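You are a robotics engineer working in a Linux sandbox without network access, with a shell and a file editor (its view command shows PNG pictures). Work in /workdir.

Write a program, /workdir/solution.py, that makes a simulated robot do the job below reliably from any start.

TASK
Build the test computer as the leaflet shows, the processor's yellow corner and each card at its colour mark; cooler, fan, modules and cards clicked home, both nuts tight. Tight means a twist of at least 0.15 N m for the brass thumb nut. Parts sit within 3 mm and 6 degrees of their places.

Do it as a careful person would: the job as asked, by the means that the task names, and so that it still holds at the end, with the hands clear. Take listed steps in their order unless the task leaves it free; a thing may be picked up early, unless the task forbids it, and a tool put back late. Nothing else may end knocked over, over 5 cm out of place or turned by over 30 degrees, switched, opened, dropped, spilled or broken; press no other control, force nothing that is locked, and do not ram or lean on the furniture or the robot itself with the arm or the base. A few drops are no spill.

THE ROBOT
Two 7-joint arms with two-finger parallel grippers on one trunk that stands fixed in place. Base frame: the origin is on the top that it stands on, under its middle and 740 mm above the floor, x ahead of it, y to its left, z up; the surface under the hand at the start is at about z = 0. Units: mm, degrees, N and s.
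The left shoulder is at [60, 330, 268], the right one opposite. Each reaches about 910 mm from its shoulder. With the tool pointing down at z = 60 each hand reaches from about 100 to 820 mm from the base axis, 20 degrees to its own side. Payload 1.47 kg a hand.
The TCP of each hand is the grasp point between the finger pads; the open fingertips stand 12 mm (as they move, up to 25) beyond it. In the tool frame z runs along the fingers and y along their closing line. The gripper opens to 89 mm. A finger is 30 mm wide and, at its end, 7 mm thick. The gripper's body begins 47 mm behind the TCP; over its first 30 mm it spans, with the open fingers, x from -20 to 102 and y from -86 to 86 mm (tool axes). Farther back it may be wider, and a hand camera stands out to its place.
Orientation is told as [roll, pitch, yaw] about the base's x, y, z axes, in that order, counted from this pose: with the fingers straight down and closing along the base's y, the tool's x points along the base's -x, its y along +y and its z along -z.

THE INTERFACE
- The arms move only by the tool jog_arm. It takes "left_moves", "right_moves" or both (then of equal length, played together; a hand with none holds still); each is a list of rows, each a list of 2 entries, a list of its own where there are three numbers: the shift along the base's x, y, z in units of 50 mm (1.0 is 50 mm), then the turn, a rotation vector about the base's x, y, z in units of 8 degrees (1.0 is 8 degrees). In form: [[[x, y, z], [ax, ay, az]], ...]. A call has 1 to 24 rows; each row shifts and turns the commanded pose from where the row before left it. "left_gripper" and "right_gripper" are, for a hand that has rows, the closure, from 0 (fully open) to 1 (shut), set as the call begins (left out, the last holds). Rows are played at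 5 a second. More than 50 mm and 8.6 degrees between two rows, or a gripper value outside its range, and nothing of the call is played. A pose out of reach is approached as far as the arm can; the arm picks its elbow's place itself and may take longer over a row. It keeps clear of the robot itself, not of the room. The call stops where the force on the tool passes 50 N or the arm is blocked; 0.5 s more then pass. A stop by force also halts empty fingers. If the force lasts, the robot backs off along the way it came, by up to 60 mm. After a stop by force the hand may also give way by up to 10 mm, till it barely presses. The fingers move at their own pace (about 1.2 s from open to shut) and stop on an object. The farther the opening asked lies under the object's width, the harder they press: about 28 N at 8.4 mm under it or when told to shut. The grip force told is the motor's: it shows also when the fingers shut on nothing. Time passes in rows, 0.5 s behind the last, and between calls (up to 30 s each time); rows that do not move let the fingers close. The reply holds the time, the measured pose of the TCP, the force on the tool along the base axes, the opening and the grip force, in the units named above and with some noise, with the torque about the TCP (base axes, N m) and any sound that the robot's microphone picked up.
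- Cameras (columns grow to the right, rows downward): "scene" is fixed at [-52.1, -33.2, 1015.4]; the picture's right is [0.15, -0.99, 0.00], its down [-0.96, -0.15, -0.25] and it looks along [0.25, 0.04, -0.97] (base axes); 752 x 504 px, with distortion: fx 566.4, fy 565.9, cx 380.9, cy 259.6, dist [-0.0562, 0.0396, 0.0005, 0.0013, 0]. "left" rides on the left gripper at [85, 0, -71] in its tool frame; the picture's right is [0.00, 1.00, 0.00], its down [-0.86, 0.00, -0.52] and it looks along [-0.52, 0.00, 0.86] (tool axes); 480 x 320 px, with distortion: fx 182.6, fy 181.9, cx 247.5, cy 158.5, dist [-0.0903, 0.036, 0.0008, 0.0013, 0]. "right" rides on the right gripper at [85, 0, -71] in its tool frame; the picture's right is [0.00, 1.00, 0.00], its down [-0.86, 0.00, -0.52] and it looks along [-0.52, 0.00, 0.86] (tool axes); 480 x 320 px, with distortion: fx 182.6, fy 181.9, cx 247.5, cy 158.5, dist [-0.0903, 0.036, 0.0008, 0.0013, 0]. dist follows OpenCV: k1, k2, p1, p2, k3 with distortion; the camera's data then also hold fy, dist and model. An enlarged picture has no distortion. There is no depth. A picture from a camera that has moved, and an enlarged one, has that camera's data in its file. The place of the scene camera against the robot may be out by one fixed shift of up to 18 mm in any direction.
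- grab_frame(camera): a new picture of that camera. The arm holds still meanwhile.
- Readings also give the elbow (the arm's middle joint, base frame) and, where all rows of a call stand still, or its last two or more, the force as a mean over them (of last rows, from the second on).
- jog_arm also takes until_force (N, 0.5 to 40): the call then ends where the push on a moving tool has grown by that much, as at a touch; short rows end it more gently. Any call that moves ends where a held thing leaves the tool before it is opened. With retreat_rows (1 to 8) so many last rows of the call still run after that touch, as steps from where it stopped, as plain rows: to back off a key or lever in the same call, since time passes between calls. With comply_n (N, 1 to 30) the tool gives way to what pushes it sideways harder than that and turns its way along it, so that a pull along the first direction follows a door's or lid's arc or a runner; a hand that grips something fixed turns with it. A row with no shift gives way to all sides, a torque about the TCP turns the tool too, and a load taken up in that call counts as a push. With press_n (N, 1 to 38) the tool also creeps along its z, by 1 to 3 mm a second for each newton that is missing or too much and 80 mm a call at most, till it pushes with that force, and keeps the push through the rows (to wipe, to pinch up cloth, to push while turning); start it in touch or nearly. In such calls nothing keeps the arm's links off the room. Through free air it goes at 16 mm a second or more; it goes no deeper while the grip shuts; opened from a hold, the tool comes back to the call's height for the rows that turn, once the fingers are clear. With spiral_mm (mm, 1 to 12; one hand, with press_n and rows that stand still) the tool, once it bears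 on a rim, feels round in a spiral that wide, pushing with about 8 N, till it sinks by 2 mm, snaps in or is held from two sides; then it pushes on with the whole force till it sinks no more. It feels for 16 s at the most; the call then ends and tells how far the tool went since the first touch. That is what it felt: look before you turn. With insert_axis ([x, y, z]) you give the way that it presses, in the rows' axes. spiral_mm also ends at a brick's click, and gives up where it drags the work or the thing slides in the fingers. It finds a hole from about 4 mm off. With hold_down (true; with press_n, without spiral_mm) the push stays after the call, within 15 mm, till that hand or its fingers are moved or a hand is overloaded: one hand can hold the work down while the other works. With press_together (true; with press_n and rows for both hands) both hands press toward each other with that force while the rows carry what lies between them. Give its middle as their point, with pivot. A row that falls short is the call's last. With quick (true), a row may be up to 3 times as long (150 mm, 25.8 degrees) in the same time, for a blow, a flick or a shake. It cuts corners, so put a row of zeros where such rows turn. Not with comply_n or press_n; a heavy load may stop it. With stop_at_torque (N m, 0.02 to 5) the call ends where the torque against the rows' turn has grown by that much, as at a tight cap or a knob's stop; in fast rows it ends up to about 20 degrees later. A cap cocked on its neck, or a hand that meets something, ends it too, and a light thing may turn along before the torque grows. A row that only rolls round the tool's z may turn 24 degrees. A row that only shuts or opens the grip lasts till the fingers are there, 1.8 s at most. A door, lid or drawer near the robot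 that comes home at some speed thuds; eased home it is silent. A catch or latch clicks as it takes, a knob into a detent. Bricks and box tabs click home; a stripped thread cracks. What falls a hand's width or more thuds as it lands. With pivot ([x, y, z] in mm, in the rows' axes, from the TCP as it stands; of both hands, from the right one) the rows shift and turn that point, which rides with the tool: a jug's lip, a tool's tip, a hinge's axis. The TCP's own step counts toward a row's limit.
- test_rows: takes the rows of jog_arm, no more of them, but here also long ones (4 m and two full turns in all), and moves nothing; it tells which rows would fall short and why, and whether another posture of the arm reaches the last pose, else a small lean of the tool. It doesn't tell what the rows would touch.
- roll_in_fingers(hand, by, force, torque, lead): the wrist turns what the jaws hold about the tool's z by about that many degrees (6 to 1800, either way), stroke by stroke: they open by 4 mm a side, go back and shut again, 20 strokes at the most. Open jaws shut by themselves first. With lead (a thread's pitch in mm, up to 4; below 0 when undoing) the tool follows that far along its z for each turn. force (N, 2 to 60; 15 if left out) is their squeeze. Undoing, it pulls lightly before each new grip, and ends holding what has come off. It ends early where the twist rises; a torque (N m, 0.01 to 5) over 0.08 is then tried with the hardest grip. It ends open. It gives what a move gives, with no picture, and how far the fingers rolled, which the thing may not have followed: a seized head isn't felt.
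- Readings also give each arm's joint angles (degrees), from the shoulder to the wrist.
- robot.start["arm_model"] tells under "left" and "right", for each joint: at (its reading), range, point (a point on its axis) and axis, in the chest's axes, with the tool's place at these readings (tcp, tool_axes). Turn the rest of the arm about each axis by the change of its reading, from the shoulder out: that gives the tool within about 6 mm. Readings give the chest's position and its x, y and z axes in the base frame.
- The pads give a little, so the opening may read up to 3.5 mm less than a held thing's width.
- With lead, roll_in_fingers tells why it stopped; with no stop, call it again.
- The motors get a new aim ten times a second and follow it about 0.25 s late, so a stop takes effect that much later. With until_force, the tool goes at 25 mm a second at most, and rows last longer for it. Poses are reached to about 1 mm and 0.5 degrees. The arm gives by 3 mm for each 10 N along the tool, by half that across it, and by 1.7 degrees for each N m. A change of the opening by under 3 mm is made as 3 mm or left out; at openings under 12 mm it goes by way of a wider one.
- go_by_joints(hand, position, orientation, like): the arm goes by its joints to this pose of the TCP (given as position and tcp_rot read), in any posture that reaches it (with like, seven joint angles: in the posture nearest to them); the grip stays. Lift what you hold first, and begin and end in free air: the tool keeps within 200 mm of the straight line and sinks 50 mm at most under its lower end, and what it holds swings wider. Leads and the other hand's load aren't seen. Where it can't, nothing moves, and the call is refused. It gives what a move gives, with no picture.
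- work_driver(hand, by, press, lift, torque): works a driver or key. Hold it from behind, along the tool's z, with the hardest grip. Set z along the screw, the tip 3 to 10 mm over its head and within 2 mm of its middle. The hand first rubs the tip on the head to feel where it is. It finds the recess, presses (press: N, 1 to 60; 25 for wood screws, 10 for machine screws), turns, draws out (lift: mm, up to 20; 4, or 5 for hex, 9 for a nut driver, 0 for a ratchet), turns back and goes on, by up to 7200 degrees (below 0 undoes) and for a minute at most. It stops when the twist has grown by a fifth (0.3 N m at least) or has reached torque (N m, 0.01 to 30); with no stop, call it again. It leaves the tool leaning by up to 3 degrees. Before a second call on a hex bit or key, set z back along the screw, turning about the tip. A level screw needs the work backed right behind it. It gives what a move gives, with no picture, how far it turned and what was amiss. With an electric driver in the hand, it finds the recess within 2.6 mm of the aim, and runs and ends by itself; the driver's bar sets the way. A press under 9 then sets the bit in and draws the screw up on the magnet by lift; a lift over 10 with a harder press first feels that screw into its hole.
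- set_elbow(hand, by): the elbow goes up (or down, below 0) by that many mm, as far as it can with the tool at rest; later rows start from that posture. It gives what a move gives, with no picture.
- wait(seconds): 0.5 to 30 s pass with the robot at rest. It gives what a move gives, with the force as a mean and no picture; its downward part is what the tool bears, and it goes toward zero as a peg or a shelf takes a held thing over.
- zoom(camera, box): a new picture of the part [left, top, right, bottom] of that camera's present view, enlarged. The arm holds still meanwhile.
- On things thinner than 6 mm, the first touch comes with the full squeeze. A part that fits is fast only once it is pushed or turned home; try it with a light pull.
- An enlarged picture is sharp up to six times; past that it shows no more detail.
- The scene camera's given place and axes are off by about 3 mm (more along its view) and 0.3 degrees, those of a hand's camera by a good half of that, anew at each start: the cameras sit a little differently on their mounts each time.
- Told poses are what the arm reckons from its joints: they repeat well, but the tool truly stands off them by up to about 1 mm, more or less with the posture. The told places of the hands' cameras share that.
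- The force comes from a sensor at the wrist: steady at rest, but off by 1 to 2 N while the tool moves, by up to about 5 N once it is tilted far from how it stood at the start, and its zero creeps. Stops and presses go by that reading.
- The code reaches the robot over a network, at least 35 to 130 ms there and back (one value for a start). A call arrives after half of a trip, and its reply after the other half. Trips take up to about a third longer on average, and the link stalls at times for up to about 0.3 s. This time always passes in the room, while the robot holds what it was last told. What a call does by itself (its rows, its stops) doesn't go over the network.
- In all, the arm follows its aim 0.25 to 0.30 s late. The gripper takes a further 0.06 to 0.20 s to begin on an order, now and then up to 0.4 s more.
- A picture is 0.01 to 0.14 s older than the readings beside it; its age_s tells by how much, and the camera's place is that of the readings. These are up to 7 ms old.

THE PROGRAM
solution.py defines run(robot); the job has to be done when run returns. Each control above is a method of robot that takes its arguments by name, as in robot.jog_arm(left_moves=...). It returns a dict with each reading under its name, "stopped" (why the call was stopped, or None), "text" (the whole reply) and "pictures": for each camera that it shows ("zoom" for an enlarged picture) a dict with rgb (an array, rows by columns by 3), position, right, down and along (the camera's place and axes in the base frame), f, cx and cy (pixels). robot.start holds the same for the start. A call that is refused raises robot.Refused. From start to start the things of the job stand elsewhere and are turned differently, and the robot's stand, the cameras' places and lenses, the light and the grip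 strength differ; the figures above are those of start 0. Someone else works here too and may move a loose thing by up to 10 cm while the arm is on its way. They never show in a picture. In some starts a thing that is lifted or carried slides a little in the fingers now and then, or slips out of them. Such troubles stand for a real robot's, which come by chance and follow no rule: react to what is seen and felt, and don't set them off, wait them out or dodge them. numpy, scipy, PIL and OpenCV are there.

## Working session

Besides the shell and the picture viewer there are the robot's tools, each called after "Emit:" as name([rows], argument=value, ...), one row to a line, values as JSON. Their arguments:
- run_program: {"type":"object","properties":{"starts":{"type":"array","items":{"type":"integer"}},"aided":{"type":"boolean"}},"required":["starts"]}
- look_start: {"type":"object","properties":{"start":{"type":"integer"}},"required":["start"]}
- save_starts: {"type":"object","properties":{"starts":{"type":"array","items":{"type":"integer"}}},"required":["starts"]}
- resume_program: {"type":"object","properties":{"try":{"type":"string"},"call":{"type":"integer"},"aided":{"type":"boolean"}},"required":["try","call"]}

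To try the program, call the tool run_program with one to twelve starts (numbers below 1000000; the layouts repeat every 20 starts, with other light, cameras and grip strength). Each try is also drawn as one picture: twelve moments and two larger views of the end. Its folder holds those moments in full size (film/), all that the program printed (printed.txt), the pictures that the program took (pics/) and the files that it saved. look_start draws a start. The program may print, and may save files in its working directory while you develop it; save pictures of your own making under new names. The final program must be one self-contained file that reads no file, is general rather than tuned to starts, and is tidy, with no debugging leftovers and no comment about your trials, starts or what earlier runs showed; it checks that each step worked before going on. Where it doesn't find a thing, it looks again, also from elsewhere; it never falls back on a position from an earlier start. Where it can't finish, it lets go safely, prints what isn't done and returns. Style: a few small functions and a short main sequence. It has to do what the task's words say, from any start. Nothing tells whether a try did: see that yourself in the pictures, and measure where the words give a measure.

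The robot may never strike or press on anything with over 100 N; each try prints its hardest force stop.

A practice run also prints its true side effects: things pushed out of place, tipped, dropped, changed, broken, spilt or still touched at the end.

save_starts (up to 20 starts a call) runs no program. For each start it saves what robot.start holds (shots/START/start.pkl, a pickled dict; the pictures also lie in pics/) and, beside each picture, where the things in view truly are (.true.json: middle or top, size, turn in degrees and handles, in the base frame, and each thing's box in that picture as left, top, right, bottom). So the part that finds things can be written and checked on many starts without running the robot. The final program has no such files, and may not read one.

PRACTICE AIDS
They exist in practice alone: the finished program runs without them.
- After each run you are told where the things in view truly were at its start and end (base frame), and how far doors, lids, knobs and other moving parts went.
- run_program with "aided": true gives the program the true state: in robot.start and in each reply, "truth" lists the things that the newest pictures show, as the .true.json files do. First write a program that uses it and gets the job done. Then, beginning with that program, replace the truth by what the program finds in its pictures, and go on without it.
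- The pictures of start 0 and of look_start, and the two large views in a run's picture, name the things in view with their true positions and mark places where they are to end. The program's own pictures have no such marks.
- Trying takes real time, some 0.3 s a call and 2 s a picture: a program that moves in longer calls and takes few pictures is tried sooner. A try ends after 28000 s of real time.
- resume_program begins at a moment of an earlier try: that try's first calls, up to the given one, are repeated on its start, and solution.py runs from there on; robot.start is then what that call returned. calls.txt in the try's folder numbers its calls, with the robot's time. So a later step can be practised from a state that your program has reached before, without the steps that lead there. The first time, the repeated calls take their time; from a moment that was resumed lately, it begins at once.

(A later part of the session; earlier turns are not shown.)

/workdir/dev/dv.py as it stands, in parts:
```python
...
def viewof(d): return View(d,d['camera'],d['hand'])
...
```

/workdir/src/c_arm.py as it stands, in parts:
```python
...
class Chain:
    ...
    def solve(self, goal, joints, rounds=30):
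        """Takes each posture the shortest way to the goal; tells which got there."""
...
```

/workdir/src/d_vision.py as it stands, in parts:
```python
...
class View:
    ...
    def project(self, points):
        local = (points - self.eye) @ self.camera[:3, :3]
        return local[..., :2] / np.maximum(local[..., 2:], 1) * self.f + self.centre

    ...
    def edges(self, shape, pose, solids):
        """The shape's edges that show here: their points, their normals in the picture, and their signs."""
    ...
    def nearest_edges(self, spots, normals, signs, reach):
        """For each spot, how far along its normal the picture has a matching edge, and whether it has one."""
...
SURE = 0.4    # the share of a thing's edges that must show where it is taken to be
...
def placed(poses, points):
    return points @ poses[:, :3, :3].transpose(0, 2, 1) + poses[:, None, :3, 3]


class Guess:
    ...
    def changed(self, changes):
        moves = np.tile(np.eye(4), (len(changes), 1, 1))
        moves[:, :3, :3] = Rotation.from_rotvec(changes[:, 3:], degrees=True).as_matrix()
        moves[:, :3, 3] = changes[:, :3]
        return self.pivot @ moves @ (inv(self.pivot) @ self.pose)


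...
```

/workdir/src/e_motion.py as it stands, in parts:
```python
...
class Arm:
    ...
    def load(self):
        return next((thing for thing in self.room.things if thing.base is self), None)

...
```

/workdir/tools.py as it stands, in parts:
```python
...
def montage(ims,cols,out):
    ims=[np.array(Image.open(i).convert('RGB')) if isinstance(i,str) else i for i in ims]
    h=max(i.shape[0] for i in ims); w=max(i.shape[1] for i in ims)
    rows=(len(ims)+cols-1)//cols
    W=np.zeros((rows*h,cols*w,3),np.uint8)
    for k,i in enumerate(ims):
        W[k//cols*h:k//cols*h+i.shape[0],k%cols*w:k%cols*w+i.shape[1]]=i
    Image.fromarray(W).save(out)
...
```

```bash
cd /workdir && cat src/g_finding.py dev/old_h_skills.txt
```

```text
# ---------------------------------------------------------------- finding the things

MAP = np.dstack(np.mgrid[0:620:4, -600:600:4]).astype(float)    # places on the table
GREEN, BLUE = (100, 175), (185, 230)                            # hues


def measure(room, thing, views, doubt, pivot=None):
    """Corrects the thing's pose from the views; tells whether it was there."""
    pivot = frame(thing.middle) if pivot is None else pivot
    match = fit(thing.shape, views, Guess(thing.pose, pivot, doubt), room.solids(thing))
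    if match.share > SURE:
        thing.set(match.pose, thing.base)
    return match.share > SURE


def measure_waiting(room, part, views, doubt):
    """Measures a part that waits to be picked. A board leans in its slot; its pose is the one it has when upright."""
    if not part.kind.is_board or part.base is None:
        return measure(room, part, views, (doubt, doubt, 0.3, 0.3, 0.3, doubt))
    foot = upright(0, 0, part.shape.skin[:, 2].min() + 3)
    found = measure(room, part, views, (doubt / 1.5, doubt / 1.5, 0.3, 0.2, 3, doubt / 3), part.pose @ foot)
    leaning = part.pose @ foot
    part.set(upright(*leaning[:3, 3], yaw_of(leaning)) @ inv(foot), part.base)
    return found


def overlook(room):
    """Parks the arms and takes a wide view from each."""
    for arm in sorted(room.arms, key=lambda arm: arm.pose[1, 3] * arm.chain.mirror):
        arm.park()
    return {arm: arm.look((300, -170 * arm.chain.mirror, 0), 290) for arm in room.arms}


def nearest_first(room, point):
    return sorted(room.arms, key=lambda arm: np.linalg.norm(arm.pose[:3, 3] - point))


def balanced(view):
    """The view's picture without its colour cast, taking the table for grey."""
    return (view.rgb * 128 / np.median(view.rgb, (0, 1))).astype(np.float32)


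def has_hue(rgb, hues):
    hue, saturation, _ = cv2.split(cv2.cvtColor(rgb, cv2.COLOR_RGB2HSV))
    return (hues[0] < hue) & (hue < hues[1]) & (saturation > 0.15)


def mapped(view, picture, height):
    """A picture of the view laid out on the map, as if all that it shows were at this height."""
    spots = view.project(np.dstack([MAP, np.full(MAP.shape[:2], height)])).astype(np.float32)
    return cv2.remap(picture.astype(np.float32), spots, None, cv2.INTER_LINEAR)


def rectangles(views, hues, plate, count):
    """Poses in which a plate, given as a box, best covers what has these hues."""
    mask = np.max([mapped(view, has_hue(balanced(view), hues), plate[2] + plate[5]) for view in views], 0)
    around, scores = np.dstack(np.mgrid[-180:181:4, -180:181:4]), []
    for yaw in range(0, 180, 3):
        out = (np.abs(around @ upright(0, 0, 0, yaw)[:2, :2]) - plate[3:5]).max(2)
        scores.append(cv2.filter2D(mask, -1, 2. * (out < 0) - (out < 12), borderType=cv2.BORDER_CONSTANT))
    scores = np.array(scores)
    for _ in range(count):
        turn, *cell = np.unravel_index(scores.argmax(), scores.shape)
        scores[:, np.linalg.norm(MAP - MAP[*cell], axis=2) < 170] = 0
        for quarter in range(4):
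            yield upright(*MAP[*cell], 0, 3 * turn + 90 * quarter) @ frame(-plate[:3] * (1, 1, 0))


def locate(room, thing, wide):
    """Finds the chassis or a holder, where it was or else by its colour; gives the view that shows it."""
    def check(doubt):
        view = nearest_first(room, thing.middle)[0].look(thing.pose[:3, 3], 170)
        return measure(room, thing, [view], doubt) and measure(room, thing, [view], (1, 1, 0.3, 0.1, 0.1, 0.5))

    if thing.found and check((3, 3, 0.3, 0.1, 0.1, 1.5)):
        return
    loaded = Shape(thing.shape.boxes, [thing.shape.edges] + [
        turned(part.shape.edges[::3], part.place) for part in room.parts if part.base is thing])
    plate = (GREEN, CHASSIS.boxes[1], 1) if thing is room.chassis else (BLUE, thing.shape.boxes[0], 2)
    matches = [fit(loaded, [wide[nearest_first(room, pose[:3, 3])[0]]], Guess(pose, pose, (6, 6, 0.3, 0.1, 0.1, 3)), [])
               for pose in rectangles(wide.values(), *plate)]
    thing.place = max(matches, key=lambda match: match.share).pose
    if not check((3, 3, 0.3, 0.1, 0.1, 1.5)):
        thing.place = NOWHERE
        raise Trouble(f'the {thing.name} is not to be seen')


def sharp(view):
    """Where the view has clear edges."""
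    smooth = np.log(cv2.GaussianBlur(balanced(view), (0, 0), 0.8) + 20)
    return cv2.morphologyEx(smooth, cv2.MORPH_GRADIENT, np.ones((3, 3))).max(2) > 0.2


def locate_leaflet(room, wide):
    """Takes the nearest long edge across the far side of the table for the leaflet's foot."""
    edges = np.max([mapped(view, sharp(view) & ~view.cover(room.solids(), 6), 0) for view in wide.values()], 0)
    points, lines = MAP[(edges > 0.3) & (MAP[..., 0] > 360)], [(600, 0, 0)]
    for yaw in range(-10, 11):
        counts = np.bincount((points @ (1, np.tan(np.radians(yaw))) // 4).astype(int))
        lines += [(4 * k, yaw, counts[k]) for k in np.flatnonzero(counts > 45)[:3]]
    nearest = min(lines)[0]
    room.put_leaflet(*max((line for line in lines if line[0] < nearest + 30), key=lambda line: line[2] - line[0] / 2)[:2])


def main_colour(views, points, solids):
    """Which of red, green and blue (0, 1 or 2) the points show most."""
    colours = np.concatenate([view.colours(points[view.shows(points, solids)]) for view in views])
    if len(colours) < 3:
        raise Trouble('a colour is not to be seen')
    return np.median(colours - colours.mean(1, keepdims=True), 0).argmax()


def read_marks(room):
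    middles = [apply(room.chassis.pose, (*mark.mean(0), 15.5)) for mark in MARKS]
    views = [arm.look(middles[1], 150) for arm in room.arms]
    for view in views:
        seen = fit(CHASSIS, [view], Guess(room.chassis.pose, room.chassis.pose, (3, 3, 0.3, 0.1, 0.1, 0.5)), [])
        view.move(room.chassis.pose @ inv(seen.pose))
    spread = np.c_[np.r_[circle(0, 0, 2), circle(0, 0, 4)], np.zeros(24)]
    marks = {main_colour(views, middle + spread, room.solids()): seat for middle, seat in zip(middles, CARD_SEATS)}
    if len(marks) < 3:
        raise Trouble('the colour marks cannot be told apart')
    room.marks = marks


def changes(view, before):
    """Where the view differs from an earlier one from about the same place."""
    spots = np.dstack(np.meshgrid(*map(np.arange, view.rgb.shape[1::-1])))
    source = before.project(view.ground(spots, 15)).astype(np.float32)
    now, then = (np.log(cv2.GaussianBlur(rgb, (0, 0), 0.7) + 30) for rgb in (
        balanced(view), cv2.remap(balanced(before), source, None, cv2.INTER_LINEAR, borderMode=cv2.BORDER_REPLICATE)))
    return np.maximum(now - cv2.dilate(then, np.ones((3, 3))), cv2.erode(then, np.ones((3, 3))) - now).max(2) > 0.15


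def unexplained(room, view, before):
    """Where the view shows something that is not accounted for."""
    odd = sharp(view) & ~view.cover(room.solids() + COLUMNS + [STAND, room.leaflet], 3)
    for holder in room.holders:
        bare = view.cover([(holder.pose, holder.shape.boxes[:1])], -3) & ~view.cover(room.solids(holder), 5)
        odd |= bare & ~has_hue(cv2.GaussianBlur(balanced(view), (0, 0), 1), BLUE)
    if before:
        odd |= changes(view, before) & view.cover(room.solids(), 3)
    filled = cv2.morphologyEx(odd.astype(np.uint8), cv2.MORPH_CLOSE, np.ones((5, 5)))
    return cv2.morphologyEx(filled, cv2.MORPH_OPEN, np.ones((5, 5)))


def suspects(room, view, before):
    """The places and radii of the things in the view that are not accounted for."""
    blobs = cv2.dilate(unexplained(room, view, before), np.ones((7, 7)))
    for contour in cv2.findContours(blobs, cv2.RETR_EXTERNAL, cv2.CHAIN_APPROX_SIMPLE)[0]:
        middle, radius = cv2.minEnclosingCircle(view.ground(contour[:, 0], 15)[:, :2].astype(np.float32))
        if 0 < middle[0] < 600 and abs(middle[1]) < 520:
            yield np.r_[middle, 15], radius - 6


def recognise(room, part, views, place):
    """The best match for the part, lying in any way near the place."""
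    shape, solids, slack = part.shape, room.solids(part), 1 + part.shape.radius / 15

    def refit(pose, views):
        pivot = frame(apply(pose, shape.middle) - views[0].eye) @ views[0].camera
        return fit(shape, views, Guess(pose, pivot, (slack, slack, 6, 7, 7, 7)), solids)

    def worth(match):
        return match.merit - 0.2 * abs(match.merit) * (tilt_of(match.pose) > 25 and shape is not NUT)

    matches = sorted((refit(pose, views[:1]) for pose in likely_poses(shape, views[0], place, 5 + 7 * slack)), key=worth)
    return max((refit(match.pose, views) for match in matches[-8:]), key=worth)


def put_at_rest(room, part, pose, view):
    """Takes this for the loose part's pose: on what lies under it, and the right way round of those that look alike."""
    points, away = apply(pose, part.shape.hull), unit(apply(pose, part.shape.middle) - view.eye)
    steps = sorted(np.arange(-12, 12, 0.25), key=abs)
    solids = near(room.solids(part) + [TABLE], points.mean(0), part.shape.radius + 15)
    gaps = np.array([distance_to(solids, points + step * away).min() for step in steps])
    part.set(frame(steps[(np.abs(gaps) + 0.1 * np.abs(steps)).argmin()] * away) @ pose, None)
    if part.shape is NUT:
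        part.place = part.pose @ upright(0, 0, 0, np.degrees(np.arctan2(part.pose[2, 1], part.pose[2, 0])))
    if part.shape is BAR and tilt_of(pose) > 90:
        part.place = part.pose @ frame((0, 0, 8), (180, 0, 0))
    if part.shape is PROCESSOR and tilt_of(pose) < 60:
        part.place = part.pose @ upright(0, 0, 0, 90 * yellow_corner(part, view))


def yellow_corner(part, view):
    """By how many quarter turns the processor's yellow corner is off the one where it is taken to be."""
    patch = np.c_[circle(-17.3, -17.3, 1.2), np.full(12, 2.6)]
    corners = [view.colours(apply(part.pose @ upright(0, 0, 0, 90 * k), patch)) for k in range(4)]
    return np.argmax([np.median(colours[:, 1] - colours[:, 2]) for colours in corners])


def search_from(room, part, wide, before):
    """Looks closer at what these wide views show, the nearest to where the part was first; tells if it is there."""
    last = room.holders[0].middle if part.last_seen is None else part.last_seen
    places = [(np.linalg.norm(place - last) / 2 + np.linalg.norm(place - view.eye)
               + 300 * abs(np.log(radius / part.shape.radius)), arm, place)
              for arm, view in wide.items() for place, radius in suspects(room, view, before.get(arm))]
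    best, seen_in = Match(None, SURE + 0.1, 0), None
    for _, arm, place in sorted(places, key=lambda entry: entry[0])[:8]:
        view = arm.look(place, max(85, part.shape.radius + 25))
        match = recognise(room, part, [view], place)
        if match.share > best.share:
            best, seen_in = match, view
        if best.share > 0.65:
            break
    if seen_in:
        put_at_rest(room, part, best.pose, seen_in)
    return part.found


def search_elsewhere(room, part):
    """Looks for the part from other places than where the arms are parked."""
    for arm, (x, y) in itertools.product(room.arms, ((300, 0), (380, -200), (380, 200), (480, -60))):
        try:
            arm.go(upright(x, y * arm.chain.mirror, 420, 180) @ DOWN)
        except Trouble:
            continue
        found = search_from(room, part, {arm: arm.look(arm.pose[:3, 3] * (0.85, 1, 0), 290)}, {})
        arm.park()
        if found:
            return
    raise Trouble('it is not to be seen')


def survey(room):
    """Finds the chassis, the holders, the leaflet and the parts that are still to be fitted."""
    wide = overlook(room)
    for thing in room.chassis, *room.holders:
        locate(room, thing, wide)
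    locate_leaflet(room, wide)
    if not room.marks:
        read_marks(room)
    waiting = [part for part in room.parts if not part.done and part.base not in room.arms]
    for part in waiting:
        if not part.found or not any(is_there(room, arm, part) for arm in nearest_first(room, part.middle)):
            part.lose()
    for part in sorted(waiting, key=lambda part: -part.shape.radius):
        if not part.found:
            search_from(room, part, wide, room.before)


def is_there(room, arm, part):
    view = arm.look(part.middle, max(85, part.shape.radius + 25))
    if not measure_waiting(room, part, [view], 3):
        return False
    if part.shape is PROCESSOR and yellow_corner(part, view):
        put_at_rest(room, part, part.pose, view)
    return True


def inspect(room, part):
    """Finds out from close by just how a loose part lies."""
    def choices():
        for arm, yaw in itertools.product(room.arms, range(0, 360, 45)):
            for back in 30, -40:
                hover = upright(*part.middle[:2], 185 + part.shape.radius, yaw) @ DOWN @ frame((back, 0, 0))
                posture, margin = arm.posture_for([hover @ frame((0, aside, 0)) for aside in (-35, 35)])
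                yield min(margin, 20) - abs(arm.pose[1, 3] - hover[1, 3]) / 200 + back / 20, arm, hover, posture

    margin, arm, hover, posture = max(choices(), key=lambda choice: choice[0])
    if margin < 2 * TOO_TIGHT:
        raise Trouble('it is out of reach')
    arm.travel(posture, hover @ frame((0, -35, 0)))
    arm.grip(OPEN)
    views = [arm.look(part.middle, part.shape.radius + 30)]
    arm.glide(hover @ frame((0, 35, 0)), within=3)
    views.append(arm.look(part.middle, part.shape.radius + 30))
    match = recognise(room, part, views, part.middle)
    if match.share < SURE:
        raise Trouble('it is not where it was')
    put_at_rest(room, part, match.pose, views[0])
    return arm


# ---------------------------------------------------------------- taking and fitting the parts

SLIDES = (1.5, 0.3, 1.5, 0.3, 2, 0.3), (4, 0.3, 7, 0.3, 4, 0.3), (5, 0.3, 7, 0.3, 14, 0.3)


def choose_grip(room, part):
    """The arm and the grip that leave most room both where the part is and where it goes."""
    best = 0, None, None
    for grip in sorted(part.kind.grips(), key=lambda grip: round(tilt_of(grip @ DOWN))):
        for arm in room.arms:
            most = 65 - 0.5 * tilt_of(grip @ DOWN) - 0.02 * abs(part.pose[1, 3] - arm.chain.points[0, 1])
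            if most > best[0]:
                margin = approach(room, arm, part, part.pose, grip)[0]
                if margin > -5 and most + min(margin - 25, 0) > best[0]:
                    margin = min(margin, best_seat(room, arm, part, grip)[0])
                    if margin > -5 and most + min(margin - 25, 0) > best[0]:
                        best = most + min(margin - 25, 0), arm, grip
    if not best[1]:
        raise Trouble('no hand can take it to its place')
    return best[1:]


def best_seat(room, arm, part, grip):
    return max(((*approach(room, arm, part, seat, grip), k) for k, seat in enumerate(room.seats(part))),
               key=lambda choice: choice[0])


def close_on(arm, part, grip):
    """Takes the part from just above it and lifts it clear."""
    arm.glide(part.pose @ grip, within=0.7, until_force=6)
    arm.grip(0)
    if not holds(arm, part):
        arm.grip(part.kind.opening)
        raise Trouble('the fingers missed it')
    offset = (inv(arm.pose) @ part.pose @ grip)[:3, 3] * (1, 0, 1)
    part.base, part.place = arm, frame(offset) @ inv(grip)
    arm.glide(raised(arm.aim, 15), 5, 2)
    arm.glide(above(arm.aim, part, part.pose), within=3)


def holds(arm, part):
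    return max(part.kind.width - 3.5, 0.7) < arm.gap < part.kind.width + 3


def pick(room, part):
    arm, grip = choose_grip(room, part)
    shape = part.shape
    arm.travel(approach(room, arm, part, part.pose, grip)[1], above(part.pose @ grip, part, part.pose))
    arm.grip(part.kind.opening)
    views = [arm.look(part.middle, shape.radius + 40)]
    if not measure_waiting(room, part, views, 3):
        raise Trouble('it is not where it was')
    over = upright(0, 0, shape.skin[:, 2].max() - part.kind.tips + 15) @ grip
    arm.glide(part.pose @ over, until_force=8)
    views.append(arm.look(part.middle, shape.radius + 5))
    if not measure_waiting(room, part, views[not part.kind.is_board:], 1):
        raise Trouble('it is not where it was')
    arm.glide(part.pose @ over)
    close_on(arm, part, grip)


def show(room, arm, part):
    """Measures a board in the fingers with the other hand's camera, since its own sees it edge on."""
    mirror = arm.chain.mirror
    arm.go(upright(330, 30 * mirror, 290, 180 - 17.4 * mirror) @ DOWN)
    view = room.other(arm).look(apply(arm.pose, (0, 0, 28)), part.shape.radius + 15)
    fingers, sure = fit(FINGER_BACKS, [view], Guess(arm.pose, arm.pose, (1.5, 0.01, 1.5, 0.01, 0.01, 0.01)), [])
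    view.hand = [(fingers, hand_boxes(arm.gap))]
    for doubt in SLIDES:
        pose, share = fit(part.shape, [view], Guess(fingers @ part.place, fingers @ frame((0, 0, 17)), np.array(doubt) * (1, 0.03, 1, 1, 1, 0.03)), [])
        if share > SURE and sure > SURE:
            part.place = inv(fingers) @ pose
            return
    raise Trouble('it is not seen in the fingers')


def line_up(room, arm, part):
    """Brings the part over its seat, measuring both on the way; gives the tool's pose with the part seated."""
    kind = part.kind
    if kind.is_board:
        show(room, arm, part)
    margin, posture, turn = best_seat(room, arm, part, inv(part.place))
    if margin < -10:
        raise Trouble('its place cannot be reached')

    def seated():
        return room.seats(part)[turn] @ inv(part.place)

    def measure_held(views):
        return kind.is_board or any(measure(room, part, views, doubt, arm.pose @ frame((0, 0, 17))) for doubt in SLIDES)

    hover, views = above(seated(), part, room.seats(part)[turn]), []
    arm.travel(posture, hover)
    for aside in (-25, 25):
        arm.glide(hover @ frame((0, aside, 0)), within=3)
        views.append(arm.look(room.seats(part)[turn][:3, 3], 110))
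    if not measure(room, room.chassis, views, (2.5, 2.5, 0.5, 0.1, 0.1, 1)):
        raise Trouble('the chassis is not where it was')
    if not measure_held([arm.look(part.middle, part.shape.radius + 10)]):
        raise Trouble('it is not seen in the fingers')
    arm.glide(above(seated(), part, room.seats(part)[turn]), within=2)
    arm.glide(raised(seated(), kind.entry + 10), until_force=8)
    views = [arm.look(room.seats(part)[turn][:3, 3], 75)]
    measure_held(views)
    measure(room, room.chassis, views, (0.3, 0.3, 0.2, 0.05, 0.05, 0.1))
    arm.glide(raised(seated(), kind.entry + 2), within=0.5, until_force=6)
    return seated()


def tighten(arm, seated):
    """Runs the nut down its stud and tightens it."""
    for _ in range(3):
        stopped = arm.call('roll_in_fingers', hand=arm.side, by=1300, force=15, torque=TIGHT, lead=1)
        arm.aim = arm.pose
        if stopped:
            return 'torque' in stopped and abs(arm.pose[2, 3] - seated[2, 3]) < 2
    return False


def put(room, part):
    arm, kind = part.base, part.kind
    seated = line_up(room, arm, part)
    arm.jog(raised(seated, -4), 2, until_force=4)
    height = arm.pose[2, 3] - seated[2, 3]
    note('touch', height)
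    if kind.clicks:
        home = arm.press(30, seated[2, 3] - 4, 6 * kind.is_board)
        note('press', home, (inv(seated) @ arm.pose)[:3, 3], turn_between(seated, arm.pose))
    else:
        home = height < kind.touch
    if not home:
        raise Trouble('it did not go in')
    part.set(seated @ part.place, room.chassis)
    home = tighten(arm, seated) if part.shape is NUT else True
    arm.grip(kind.width + 8)
    arm.rise()
    if not kind.clicks:
        views = [arm.look(part.middle, part.shape.radius + 40)]
        seat = part.pose
        home &= measure(room, part, views, (1.5, 1.5, 0.5, 1, 1, 1))
        note('check', (inv(seat) @ part.pose)[:3, 3], turn_between(seat, part.pose))
    if not home:
        raise Trouble('it does not sit right')


def install(room, part):
    for attempt in range(ATTEMPTS):
        try:
            if attempt:
                look_again(room, part)
            if part.base not in room.arms:
                pick(room, part)
            put(room, part)
            part.done = True
            return
        except (Trouble, room.robot.Refused) as trouble:
            print(f'{part.name}: {trouble}')
    raise Trouble(f'gave up on the {part.name}')
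```

```bash
cd /workdir && cat dev/log.py dev/x6.py dev/dv.py dev/mkbench.py dev/bench.py dev/build.py dev/g3.py
```

```text
import pickle as _pk, time as _tm, traceback as _tb
np.set_printoptions(precision=2,suppress=True,linewidth=170)
_STD=('stops so far','clock','left_','right_','chest','head pan','left joints allow','right joints allow')
class Log:
    def __init__(s,robot): s._r=robot; s.start=robot.start; s.Refused=robot.Refused; s.n=0; s.truth=robot.start.get('truth')
    def __getattr__(s,name):
        def call(**k):
            try: r=getattr(s._r,name)(**k)
            except s._r.Refused as e: print('  REFUSED',name,e); raise
            s.n+=1; _G['n']=s.n
            if r.get('truth'): s.truth=r['truth']
            side=k.get('hand') or ('left' if 'left_moves' in k else 'right' if 'right_moves' in k else None)
            if side:
                extra=[l for l in r['text'].split('\n') if l and not l.startswith(_STD)]
                o={a:b for a,b in k.items() if not a.endswith('_moves') and a not in('hand','position','orientation','like','insert_axis')}
                o={a.split('_')[-1]:(round(b,2) if isinstance(b,float) else b) for a,b in o.items()}
                print('  #%d %.0fs %s %s %s p%s r%s F%s g%.1f/%.0f %s %s'%(s.n,r['clock'],name[:3],side[0],o or '',r[side+'_position'],r[side+'_tcp_rot'],r[side+'_contact_force'],r[side+'_finger_gap'],r[side+'_grasp_force'],[round(x) for x in r[side+'_joint angles']] if name[0]!='j' else '',' | '.join(extra)[:400]))
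            return r
        return call
_G={'n':0,'fits':[],'cp':{}}
_NAMES={id(v):k for k,v in globals().items() if isinstance(v,Shape)}
def _keep(v):
    if not hasattr(v,'_d'): v._d=dict(rgb=v.rgb.astype(np.uint8),f=v.f,cx=v.centre[0],cy=v.centre[1],camera=v.camera,hand=v.hand)
    return v._d
_fit=fit
def fit(shape,views,guess,solids):
    pose,share,_=r=_fit(shape,views,guess,solids)
    if _G.get('quiet'): return r
    D=inv(guess.pivot)@pose@inv(guess.pose)@guess.pivot; name=_NAMES.get(id(shape),'?')
    print('  fit#%d'%len(_G['fits']),name,'%.2f'%share,np.r_[D[:3,3],turn_between(np.eye(4),D)])
    _G['fits'].append(dict(name=name,n=_G['n'],prior=guess.pose,pivot=guess.pivot,pose=pose,share=share,doubt=guess.doubt,solids=solids,views=[_keep(v) for v in views]))
    return r
def _quiet(f,label):
    def g(*a):
        q=_G.get('quiet'); _G['quiet']=True; t=_tm.process_time()
        try: r=f(*a)
        finally: _G['quiet']=q
        label(a,r,_tm.process_time()-t); return r
    return g
def _rec(a,m,t):
    room,part,views,place=a
    print('  fit#%d'%len(_G['fits']),_NAMES[id(part.shape)],'%.2f'%m.share,'[0 0 0 0 0 0] rec at',place.round(),'->',apply(m.pose,part.shape.middle),'tilt %.0f yaw %.0f merit %.0f %.0fs'%(tilt_of(m.pose),yaw_of(m.pose),m.merit,t))
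    _G['fits'].append(dict(name=_NAMES[id(part.shape)],n=_G['n'],place=place,pose=m.pose,share=m.share,solids=room.solids(part),views=[_keep(v) for v in views]))
recognise=_quiet(recognise,_rec)
def _save(): _pk.dump(_G['fits'],open('fits.pkl','wb')); _pk.dump(_G['cp'],open('cp.pkl','wb'))
def _slim(start): return {k:({s:{a:b for a,b in p.items() if a!='rgb'} for s,p in v.items()} if k=='pictures' else v) for k,v in start.items()}
def checkpoint(room,key):
    nodes=room.things+room.arms
    plain=lambda o:{k:v for k,v in vars(o).items() if isinstance(v,(np.ndarray,bool,int,float,tuple))}
    _G['cp'][key]=_pk.loads(_pk.dumps(dict(n=_G['n'],start=_G['start'],nodes=[plain(o) for o in nodes],bases=[None if t.base is None else nodes.index(t.base) for t in room.things],room={'leaflet':room.leaflet})))
    print('  checkpoint',key,'call',_G['n'])
def make_room(robot):
    if 'CP' not in globals():
        _G['start']=_slim(robot.start); return Room(robot),False
    now=robot.start; robot.start=_G['start']=CP['start']; room=Room(robot); robot.start=now; nodes=room.things+room.arms
    for o,d in zip(nodes,CP['nodes']): vars(o).update(d)
    for t,b in zip(room.things,CP['bases']): t.base=None if b is None else nodes[b]
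    vars(room).update(CP['room']); robot.n=_G['n']=CP['n']
    return room,True

def note(*a): print('  *',*[np.round(x,2) if isinstance(x,float) else x for x in a])
NAMES={'processor':'processor','cooler':'processor cooler','fan':'cooler fan','regulator':'regulator module','memory module':'memory module','card':'card','clamp bar':'clamp bar','nut':'brass thumb nut','chassis':'test computer chassis','chip holder':'chip holder','card holder':'card holder'}
def compare(room,t):
    for th in room.things:
        c=[a for a in t if a['name']==NAMES[th.name] or th.name=='card' and a['name'].endswith(' card')]
        a=min(c,key=lambda a:np.linalg.norm(np.array(a['centre'])-th.middle),default=None)
        if a is None or not th.found: print('CMP',th.name,'found',th.found,'truth',a and a['centre']); continue
        d=th.middle-a['centre']; dy=(yaw_of(th.pose)-a['yaw']+180)%360-180
        if th in room.things[:3] or th.base is None: print('CMP',th.name,d.round(1),'dyaw %.1f tilt %.0f/%s'%(dy,tilt_of(th.pose),a['tilt']))
    L=[a for a in t if 'leaflet' in a['name']]
    if L: print('CMP leaflet',apply(room.leaflet[0],(0,L[0]['centre'][1],0))[0].round()-L[0]['centre'][0],'%.0f/%.0f'%(yaw_of(room.leaflet[0]),L[0]['yaw']+90),{int(k):CARD_SEATS.index(v) for k,v in room.marks.items()})
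_overlook=overlook
def overlook(room):
    w=_overlook(room); _G.setdefault('wide',[]).append({a.side:_keep(v) for a,v in w.items()}); return w
def run(robot):
    robot=Log(robot); t0=_tm.time()
    try:
        room,resumed=make_room(robot)
        print('calib',[arm.calibrate() for arm in room.arms])
        survey(room); checkpoint(room,0)
        t=robot.grab_frame(camera='scene')['truth']; t=t+[a for a in robot.start['truth'] if not any(a['centre']==b['centre'] for b in t)]
        _G['cp']['truth']=t; compare(room,t)
    except Exception: _tb.print_exc()
    _G['cp']['wide']=_G.get('wide'); _save(); print('real',_tm.time()-t0,' '*3000+'.')
import sys,glob,pickle,time,json
sys.path[:0]=['/workdir']
exec(''.join(open(p).read() for p in sorted(glob.glob('/workdir/src/[a-z]_*.py'))))
from tools import montage
np.set_printoptions(precision=2,suppress=True,linewidth=170)
def camof(p):
    C=frame(p['position']); C[:3,:3]=np.c_[p['right'],p['down'],p['along']]; return C
def delta(A,B):
    D=inv(A)@B; return np.r_[D[:3,3],turn_between(np.eye(4),D)]
def draw(v,items,scale=2,solids=[]):
    im=cv2.resize(v.rgb.astype(np.uint8),None,fx=scale,fy=scale,interpolation=cv2.INTER_CUBIC)
    for shape,pose in items:
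        P,n,s=v.edges(shape,pose,solids)
        if not len(P): continue
        u=v.project(apply(pose,P)); m,f=v.nearest_edges(u,n,s,1.5)
        for a,mm,ff in zip(u,m,f):
            cv2.circle(im,tuple(np.round((a+.5)*scale-.5).astype(int).tolist()),1,(0,255,0) if ff and abs(mm)<.5 else (255,255,0) if ff and abs(mm)<1 else (255,0,255),-1)
    return im
def shape_of(n): return globals()[n]
def guess_of(f): return Guess(f['prior'],f['pivot'],f['doubt'])
def viewof(d): return View(d,d['camera'],d['hand'])
def fits(run): return pickle.load(open(glob.glob('/workdir/runs/%s/fits.pkl'%run)[0],'rb'))
class _R:
    class Refused(Exception): pass
def room_at(run,key):
    CP=pickle.load(open('/workdir/runs/%s/cp.pkl'%run,'rb'))[key]
    r=_R(); r.start=CP['start']; room=Room(r); nodes=room.things+room.arms
    for o,d in zip(nodes,CP['nodes']): vars(o).update(d)
    for t,b in zip(room.things,CP['bases']): t.base=None if b is None else nodes[b]
    vars(room).update(CP['room']); return room
def data(run): return pickle.load(open('/workdir/runs/%s/data.pkl'%run,'rb'))
NAMES={'processor':'processor','cooler':'processor cooler','fan':'cooler fan','regulator':'regulator module','memory module':'memory module','card':'card','clamp bar':'clamp bar','nut':'brass thumb nut','chassis':'test computer chassis','chip holder':'chip holder','card holder':'card holder'}
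EXTRA={5:[dict(name='brass thumb nut',centre=[166,-312,11],yaw=140,tilt=90)]}
def truth_of(layout):
    T={}
    for f in glob.glob('/workdir/shots/%d/pics/*.true.json'%layout):
        d=json.load(open(f)); d=d if isinstance(d,list) else d.get('things',d)
        for t in d: T[(t['name'],tuple(t['centre']))]=t
    return list(T.values())
from dv import *
TN={'NUT':'brass thumb nut','FAN':'cooler fan','COOLER':'processor cooler','PROCESSOR':'processor','BAR':'clamp bar'}
SH={'nut':'NUT','fan':'FAN','coo':'COOLER','pro':'PROCESSOR','cla':'BAR'}
B=[]; rng=np.random.default_rng(1)
for d in sorted(glob.glob('runs/030*')):
    run=d[5:]; D=data(run); V=D['views']; room=room_at(run,0)
    for i,(k,side,t,dd) in enumerate(V):
        if 'far' in t: vs=[dd]
        elif 'near' in t and i+1<len(V) and V[i+1][2]==t: vs=[dd,V[i+1][3]]
        else: continue
        if t[:3] not in SH: continue
        n=SH[t[:3]]; v=viewof(dd); T=[a for a in D['truth'][k] if a['name']==TN[n]]
        a=min(T,key=lambda a:np.linalg.norm(v.project(np.array(a['centre']))-(240,160)))
        if np.linalg.norm(v.project(np.array(a['centre']))-(240,160))>50: continue
        if 'far' in t and np.linalg.norm(v.eye-a['centre'])>720: continue
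        B.append(dict(tag='%s %s %s'%(run[-2:],side[0],t[-4:]),name=n,views=vs,place=np.array(a['centre'])+rng.normal(size=3)*4,solids=room.solids()[:3],centre=np.array(a['centre'],float),tilt=a['tilt']))
for d in sorted(glob.glob('runs/03[45]*')):
    run=d[5:]; lay=int(run.split('start')[1])%20; T=truth_of(lay)+EXTRA.get(lay,[])
    for k,f in enumerate(fits(run)):
        if 'place' not in f: continue
        a=min((a for a in T if a['name']==TN[f['name']]),key=lambda a:np.linalg.norm(a['centre']-f['place']))
        pos=np.linalg.norm(a['centre']-f['place'])<35
        if pos and f['name']=='NUT' and a['tilt']==0 and lay%3: continue
        B.append(dict(tag='%s #%d'%(run[-3:],k),name=f['name'],views=f['views'],place=f['place'],solids=f['solids'],centre=np.array(a['centre'],float) if pos else None,tilt=a['tilt']))
for b in list(B):
    if b['centre'] is not None and len(b['views'])==1 and b['name'] in('FAN','COOLER') and b['tag'][0]=='1':
        for n in ('FAN','COOLER','PROCESSOR'):
            if n!=b['name']: B.append(dict(b,name=n,centre=None,tag=b['tag']+' on '+b['name'][:3]))
pickle.dump(B,open('dev/bench.pkl','wb')); print(len(B),sum(b['centre'] is None for b in B))
from dv import *
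from multiprocessing import Pool
B=pickle.load(open('dev/bench.pkl','rb'))
class R:
    def __init__(s,b): s.b=b
    def solids(s,*a): return s.b['solids']
class P:
    def __init__(s,b): s.shape=shape_of(b['name'])
def one(b):
    cv2.setNumThreads(1); t=time.time(); V=[viewof(d) for d in b['views']]; m=recognise(R(b),P(b),V,b['place']); sh=shape_of(b['name'])
    return m,time.time()-t
if __name__=='__main__':
    if len(sys.argv)>1: B=[b for b in B if any(a in b['name']+' '+b['tag'] for a in sys.argv[1:])]
    with Pool(2) as p: M=p.map(one,B)
    ims=[]; rows={}
    for b,(m,t) in zip(B,M):
        sh=shape_of(b['name']); v=viewof(b['views'][0])
        s='%.2f'%m.share+''.join('/%.2f'%x for x in m[3:])
        if b['centre'] is None: rows.setdefault('NEG',[]).append(b['name'][:3]+' '+s); bad=False
        else:
            e=np.linalg.norm(v.project(apply(m.pose,sh.middle))-v.project(b['centre']))/v.f*np.linalg.norm(b['centre']-v.eye); dt=tilt_of(m.pose)-b['tilt']
            bad=e>6 or abs(dt)>12
            rows.setdefault(b['name']+(' near' if len(b['views'])>1 else ''),[]).append(('[BAD %s t%.0f/%s e%.0f %s]'%(b['tag'],tilt_of(m.pose),b['tilt'],e,s)) if bad else '%s(%s%+.0f)'%(s,b['tilt'],dt))
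        if bad: ims.append(draw(v,[(sh,m.pose)],2,b['solids'])[160:480,280:680].copy())
    for k,r in rows.items(): print(k,' '.join(r))
    print('time',np.mean([t for m,t in M]))
    if ims: montage(ims[:12],4,'v/a.png')
import sys,glob,pickle,base64,zlib
parts=sorted(glob.glob('/workdir/src/[a-y]_*.py')); args=sys.argv[1:]
text=''.join(open(p).read() for p in parts)
if '--resume' in args:
    i=args.index('--resume'); run,key=args[i+1:i+3]; del args[i:i+3]
    cps=pickle.load(open('/workdir/runs/%s/cp.pkl'%run,'rb')); cp=cps[int(key) if key.isdigit() else key]
    text+='\nimport pickle,base64,zlib\nCP=pickle.loads(zlib.decompress(base64.b64decode(%r)))\n'%base64.b64encode(zlib.compress(pickle.dumps(cp))).decode()
    print('resume at call',cp['n'])
for extra in args: text+='\n\n'+open(extra).read()
open('/workdir/solution.py','w').write(text)
print(len(text.splitlines()),'lines')
from dv import *
ims=[]
for spec in sys.argv[1:]:
    run,name=spec.split(':'); F=fits(run)
    for k,f in enumerate(F):
        if name=='rec' and 'place' in f or f['name']==name or name==str(k):
            for d in f['views']:
                v=viewof(d); im=draw(v,[(shape_of(f['name']),f['pose'])],2,f['solids'])
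                if 'place' in f: im=im[160:480,240:720].copy()
                else: im=cv2.resize(im,None,fx=.5,fy=.5,interpolation=cv2.INTER_AREA) if len(sys.argv)>3 else im
                cv2.putText(im,'%s %d %s %.2f t%.0f'%(run[-3:],k,f['name'],f['share'],tilt_of(f['pose'])),(3,14),0,.5,(255,255,0),1); ims.append(im)
montage(ims[:12],3 if ims[0].shape[1]<600 else 2,'v/a.png')
```

```bash
cd /workdir && cat > dev/b2.py <<'E'
from dv import *
B=pickle.load(open('dev/bench.pkl','rb'))
ims=[]
for b in B:
    if len(b['views'])>1 or ' on ' in b['tag']: continue
    v=viewof(b['views'][0]); u=v.project(b['place']).round().astype(int)
    im=cv2.copyMakeBorder(v.rgb.astype(np.uint8),80,80,80,80,cv2.BORDER_CONSTANT)[u[1]:u[1]+160,u[0]:u[0]+160].copy()
    cv2.putText(im,'%s %s %s'%(b['tag'],b['name'][:3],'NEG' if b['centre'] is None else b['tilt']),(2,10),0,.35,(255,255,0),1); ims.append(im)
print(len(ims)); montage(ims,9,'v/a.png')
E
python3 dev/b2.py
```

```text
51
```

View /workdir/v/a.png

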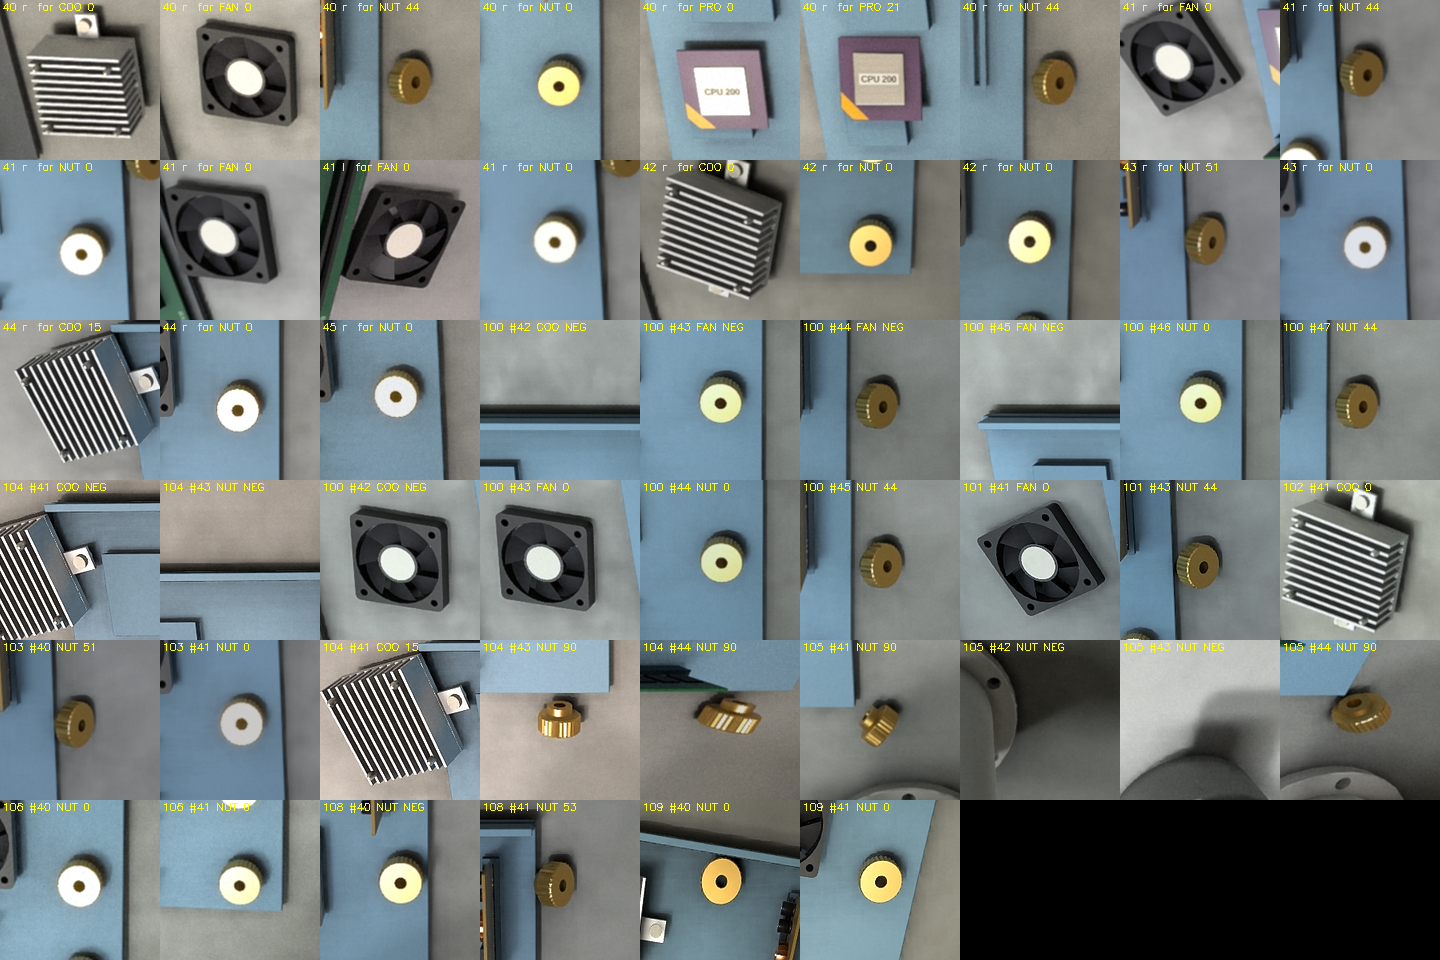

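```bash
cd /workdir && cp -r src /tmp/src_ctx6 && python3 - <<'E'
import pickle,sys
sys.path.insert(0,'dev')
B=pickle.load(open('dev/bench.pkl','rb'))
B=[b for b in B if not (b['tag']=='108 #40') and not (b['tag']=='104 #41' and b['centre'] is None and b['name']=='COOLER')]
# drop duplicates of easy cases
seen={};out=[]
for b in B:
    k=(b['name'],b['tilt'],b['centre'] is None,len(b['views']))
    seen[k]=seen.get(k,0)+1
    if b['centre'] is not None and b['name']=='NUT' and b['tilt'] in(0,44) and seen[k]>3: continue
    out.append(b)
pickle.dump(out,open('dev/bench.pkl','wb')); print(len(out))
E
cat > dev/exp1.py <<'E'
from scipy.linalg import eigh
Match = namedtuple('Match', 'pose share merit e2 e6')
def polish(shape, views, guess, solids, change):
    stiffness = guess.doubt ** -2
    for reach in (3, 2, 1.5, 1.5):
        poses = guess.changed(change + np.r_[np.zeros((1, 6)), 0.01 * np.eye(6)])
        slopes, misses, seen = np.zeros((0, 6)), np.zeros(0), np.zeros(0,bool)
        for view in views:
            points, normals, signs = view.edges(shape, poses[0], solids)
            if len(points):
                spots = view.project(placed(poses, points))
                miss, found = view.nearest_edges(spots[0], normals, signs, reach)
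                slopes = np.r_[slopes, ((spots[1:] - spots[0]) * normals).sum(2).T / 0.01]
                misses, seen = np.r_[misses, miss], np.r_[seen,found]
        step = np.zeros(6); count=len(seen)
        for _ in range(5):
            weighted = slopes.T*seen / (1 + ((misses - slopes @ step) / (0.3 * reach)) ** 2) / (1 + count / 40)
            step = np.linalg.solve(weighted @ slopes + np.diag(stiffness), weighted @ misses - stiffness * change)
        change = change + step
    seen &= np.abs(misses - slopes @ step) < 1
    found=seen.sum()
    A=slopes.T@slopes; F=slopes[seen].T@slopes[seen]; K=np.diag(stiffness)*20
    e2=eigh(F[:2,:2]+K[:2,:2]*.01,A[:2,:2]+K[:2,:2],eigvals_only=True)[0]
    e6=eigh(F+K,A+K,eigvals_only=True)[0]
    return Match(guess.changed(change[None])[0], found / max(count, 25), found - SURE * count,e2,e6)
E
sed -i 's#^from multiprocessing import Pool#from multiprocessing import Pool\nimport os,dv\nfor x in os.environ.get("EXP","").split(): exec(open("dev/%s.py"%x).read(),vars(dv))\nfrom dv import *#' dev/bench.py
time OMP_NUM_THREADS=1 EXP=exp1 python3 dev/bench.py
```

```text
48
COOLER [BAD 40 r  far t117/0 e5 0.73/0.34/0.22] [BAD 42 r  far t70/0 e9 0.70/0.39/0.23] [BAD 44 r  far t109/15 e7 0.79/0.45/0.29] 0.72/0.46/0.35(0+3) 0.77/0.61/0.48(15-0)
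FAN 0.91/0.84/0.79(0+2) 0.85/0.72/0.40(0+1) 0.73/0.70/0.30(0+1) 0.81/0.68/0.45(0+2) 1.00/0.99/1.00(0+0) 0.96/0.93/0.84(0+1)
NUT 0.95/0.87/0.89(44+1) 0.96/0.89/0.91(0+1) 0.90/0.85/0.85(44+3) 0.88/0.78/0.79(44+3) 0.85/0.76/0.71(0+4) 0.94/0.86/0.84(0+3) 0.81/0.75/0.75(51+1) 0.78/0.71/0.68(51+2) [BAD 104 #43 t40/90 e2 0.51/0.44/0.42] [BAD 104 #44 t173/90 e9 0.46/0.34/0.36] [BAD 105 #41 t90/90 e6 0.49/0.39/0.44] 0.67/0.52/0.49(90+9) 0.84/0.77/0.71(53+2)
NUT near 0.74/0.65/0.60(44-0) 0.77/0.71/0.64(44+0) 0.69/0.64/0.53(0+2) 0.64/0.63/0.52(51-0)
PROCESSOR 0.94/0.92/0.88(0+1) 0.91/0.86/0.77(21-1)
FAN near 0.86/0.74/0.53(0+1)
COOLER near 0.58/0.26/0.11(15-1)
NEG COO 0.64/0.04/0.04 FAN 0.51/0.44/0.21 FAN 0.47/0.21/0.19 FAN 0.87/0.06/0.76 NUT 0.83/0.04/0.46 COO 0.68/0.04/0.05 NUT 0.51/0.08/0.24 NUT 0.59/0.33/0.42 COO 0.75/0.48/0.43 PRO 0.71/0.56/0.38 COO 0.79/0.74/0.35 PRO 0.76/0.66/0.38 FAN 0.62/0.58/0.37 PRO 0.88/0.02/0.72 FAN 0.61/0.57/0.43 PRO 0.92/0.02/0.77
time 5.518866916497548
real	2m16.058s
user	4m9.862s
sys	0m14.264s
```

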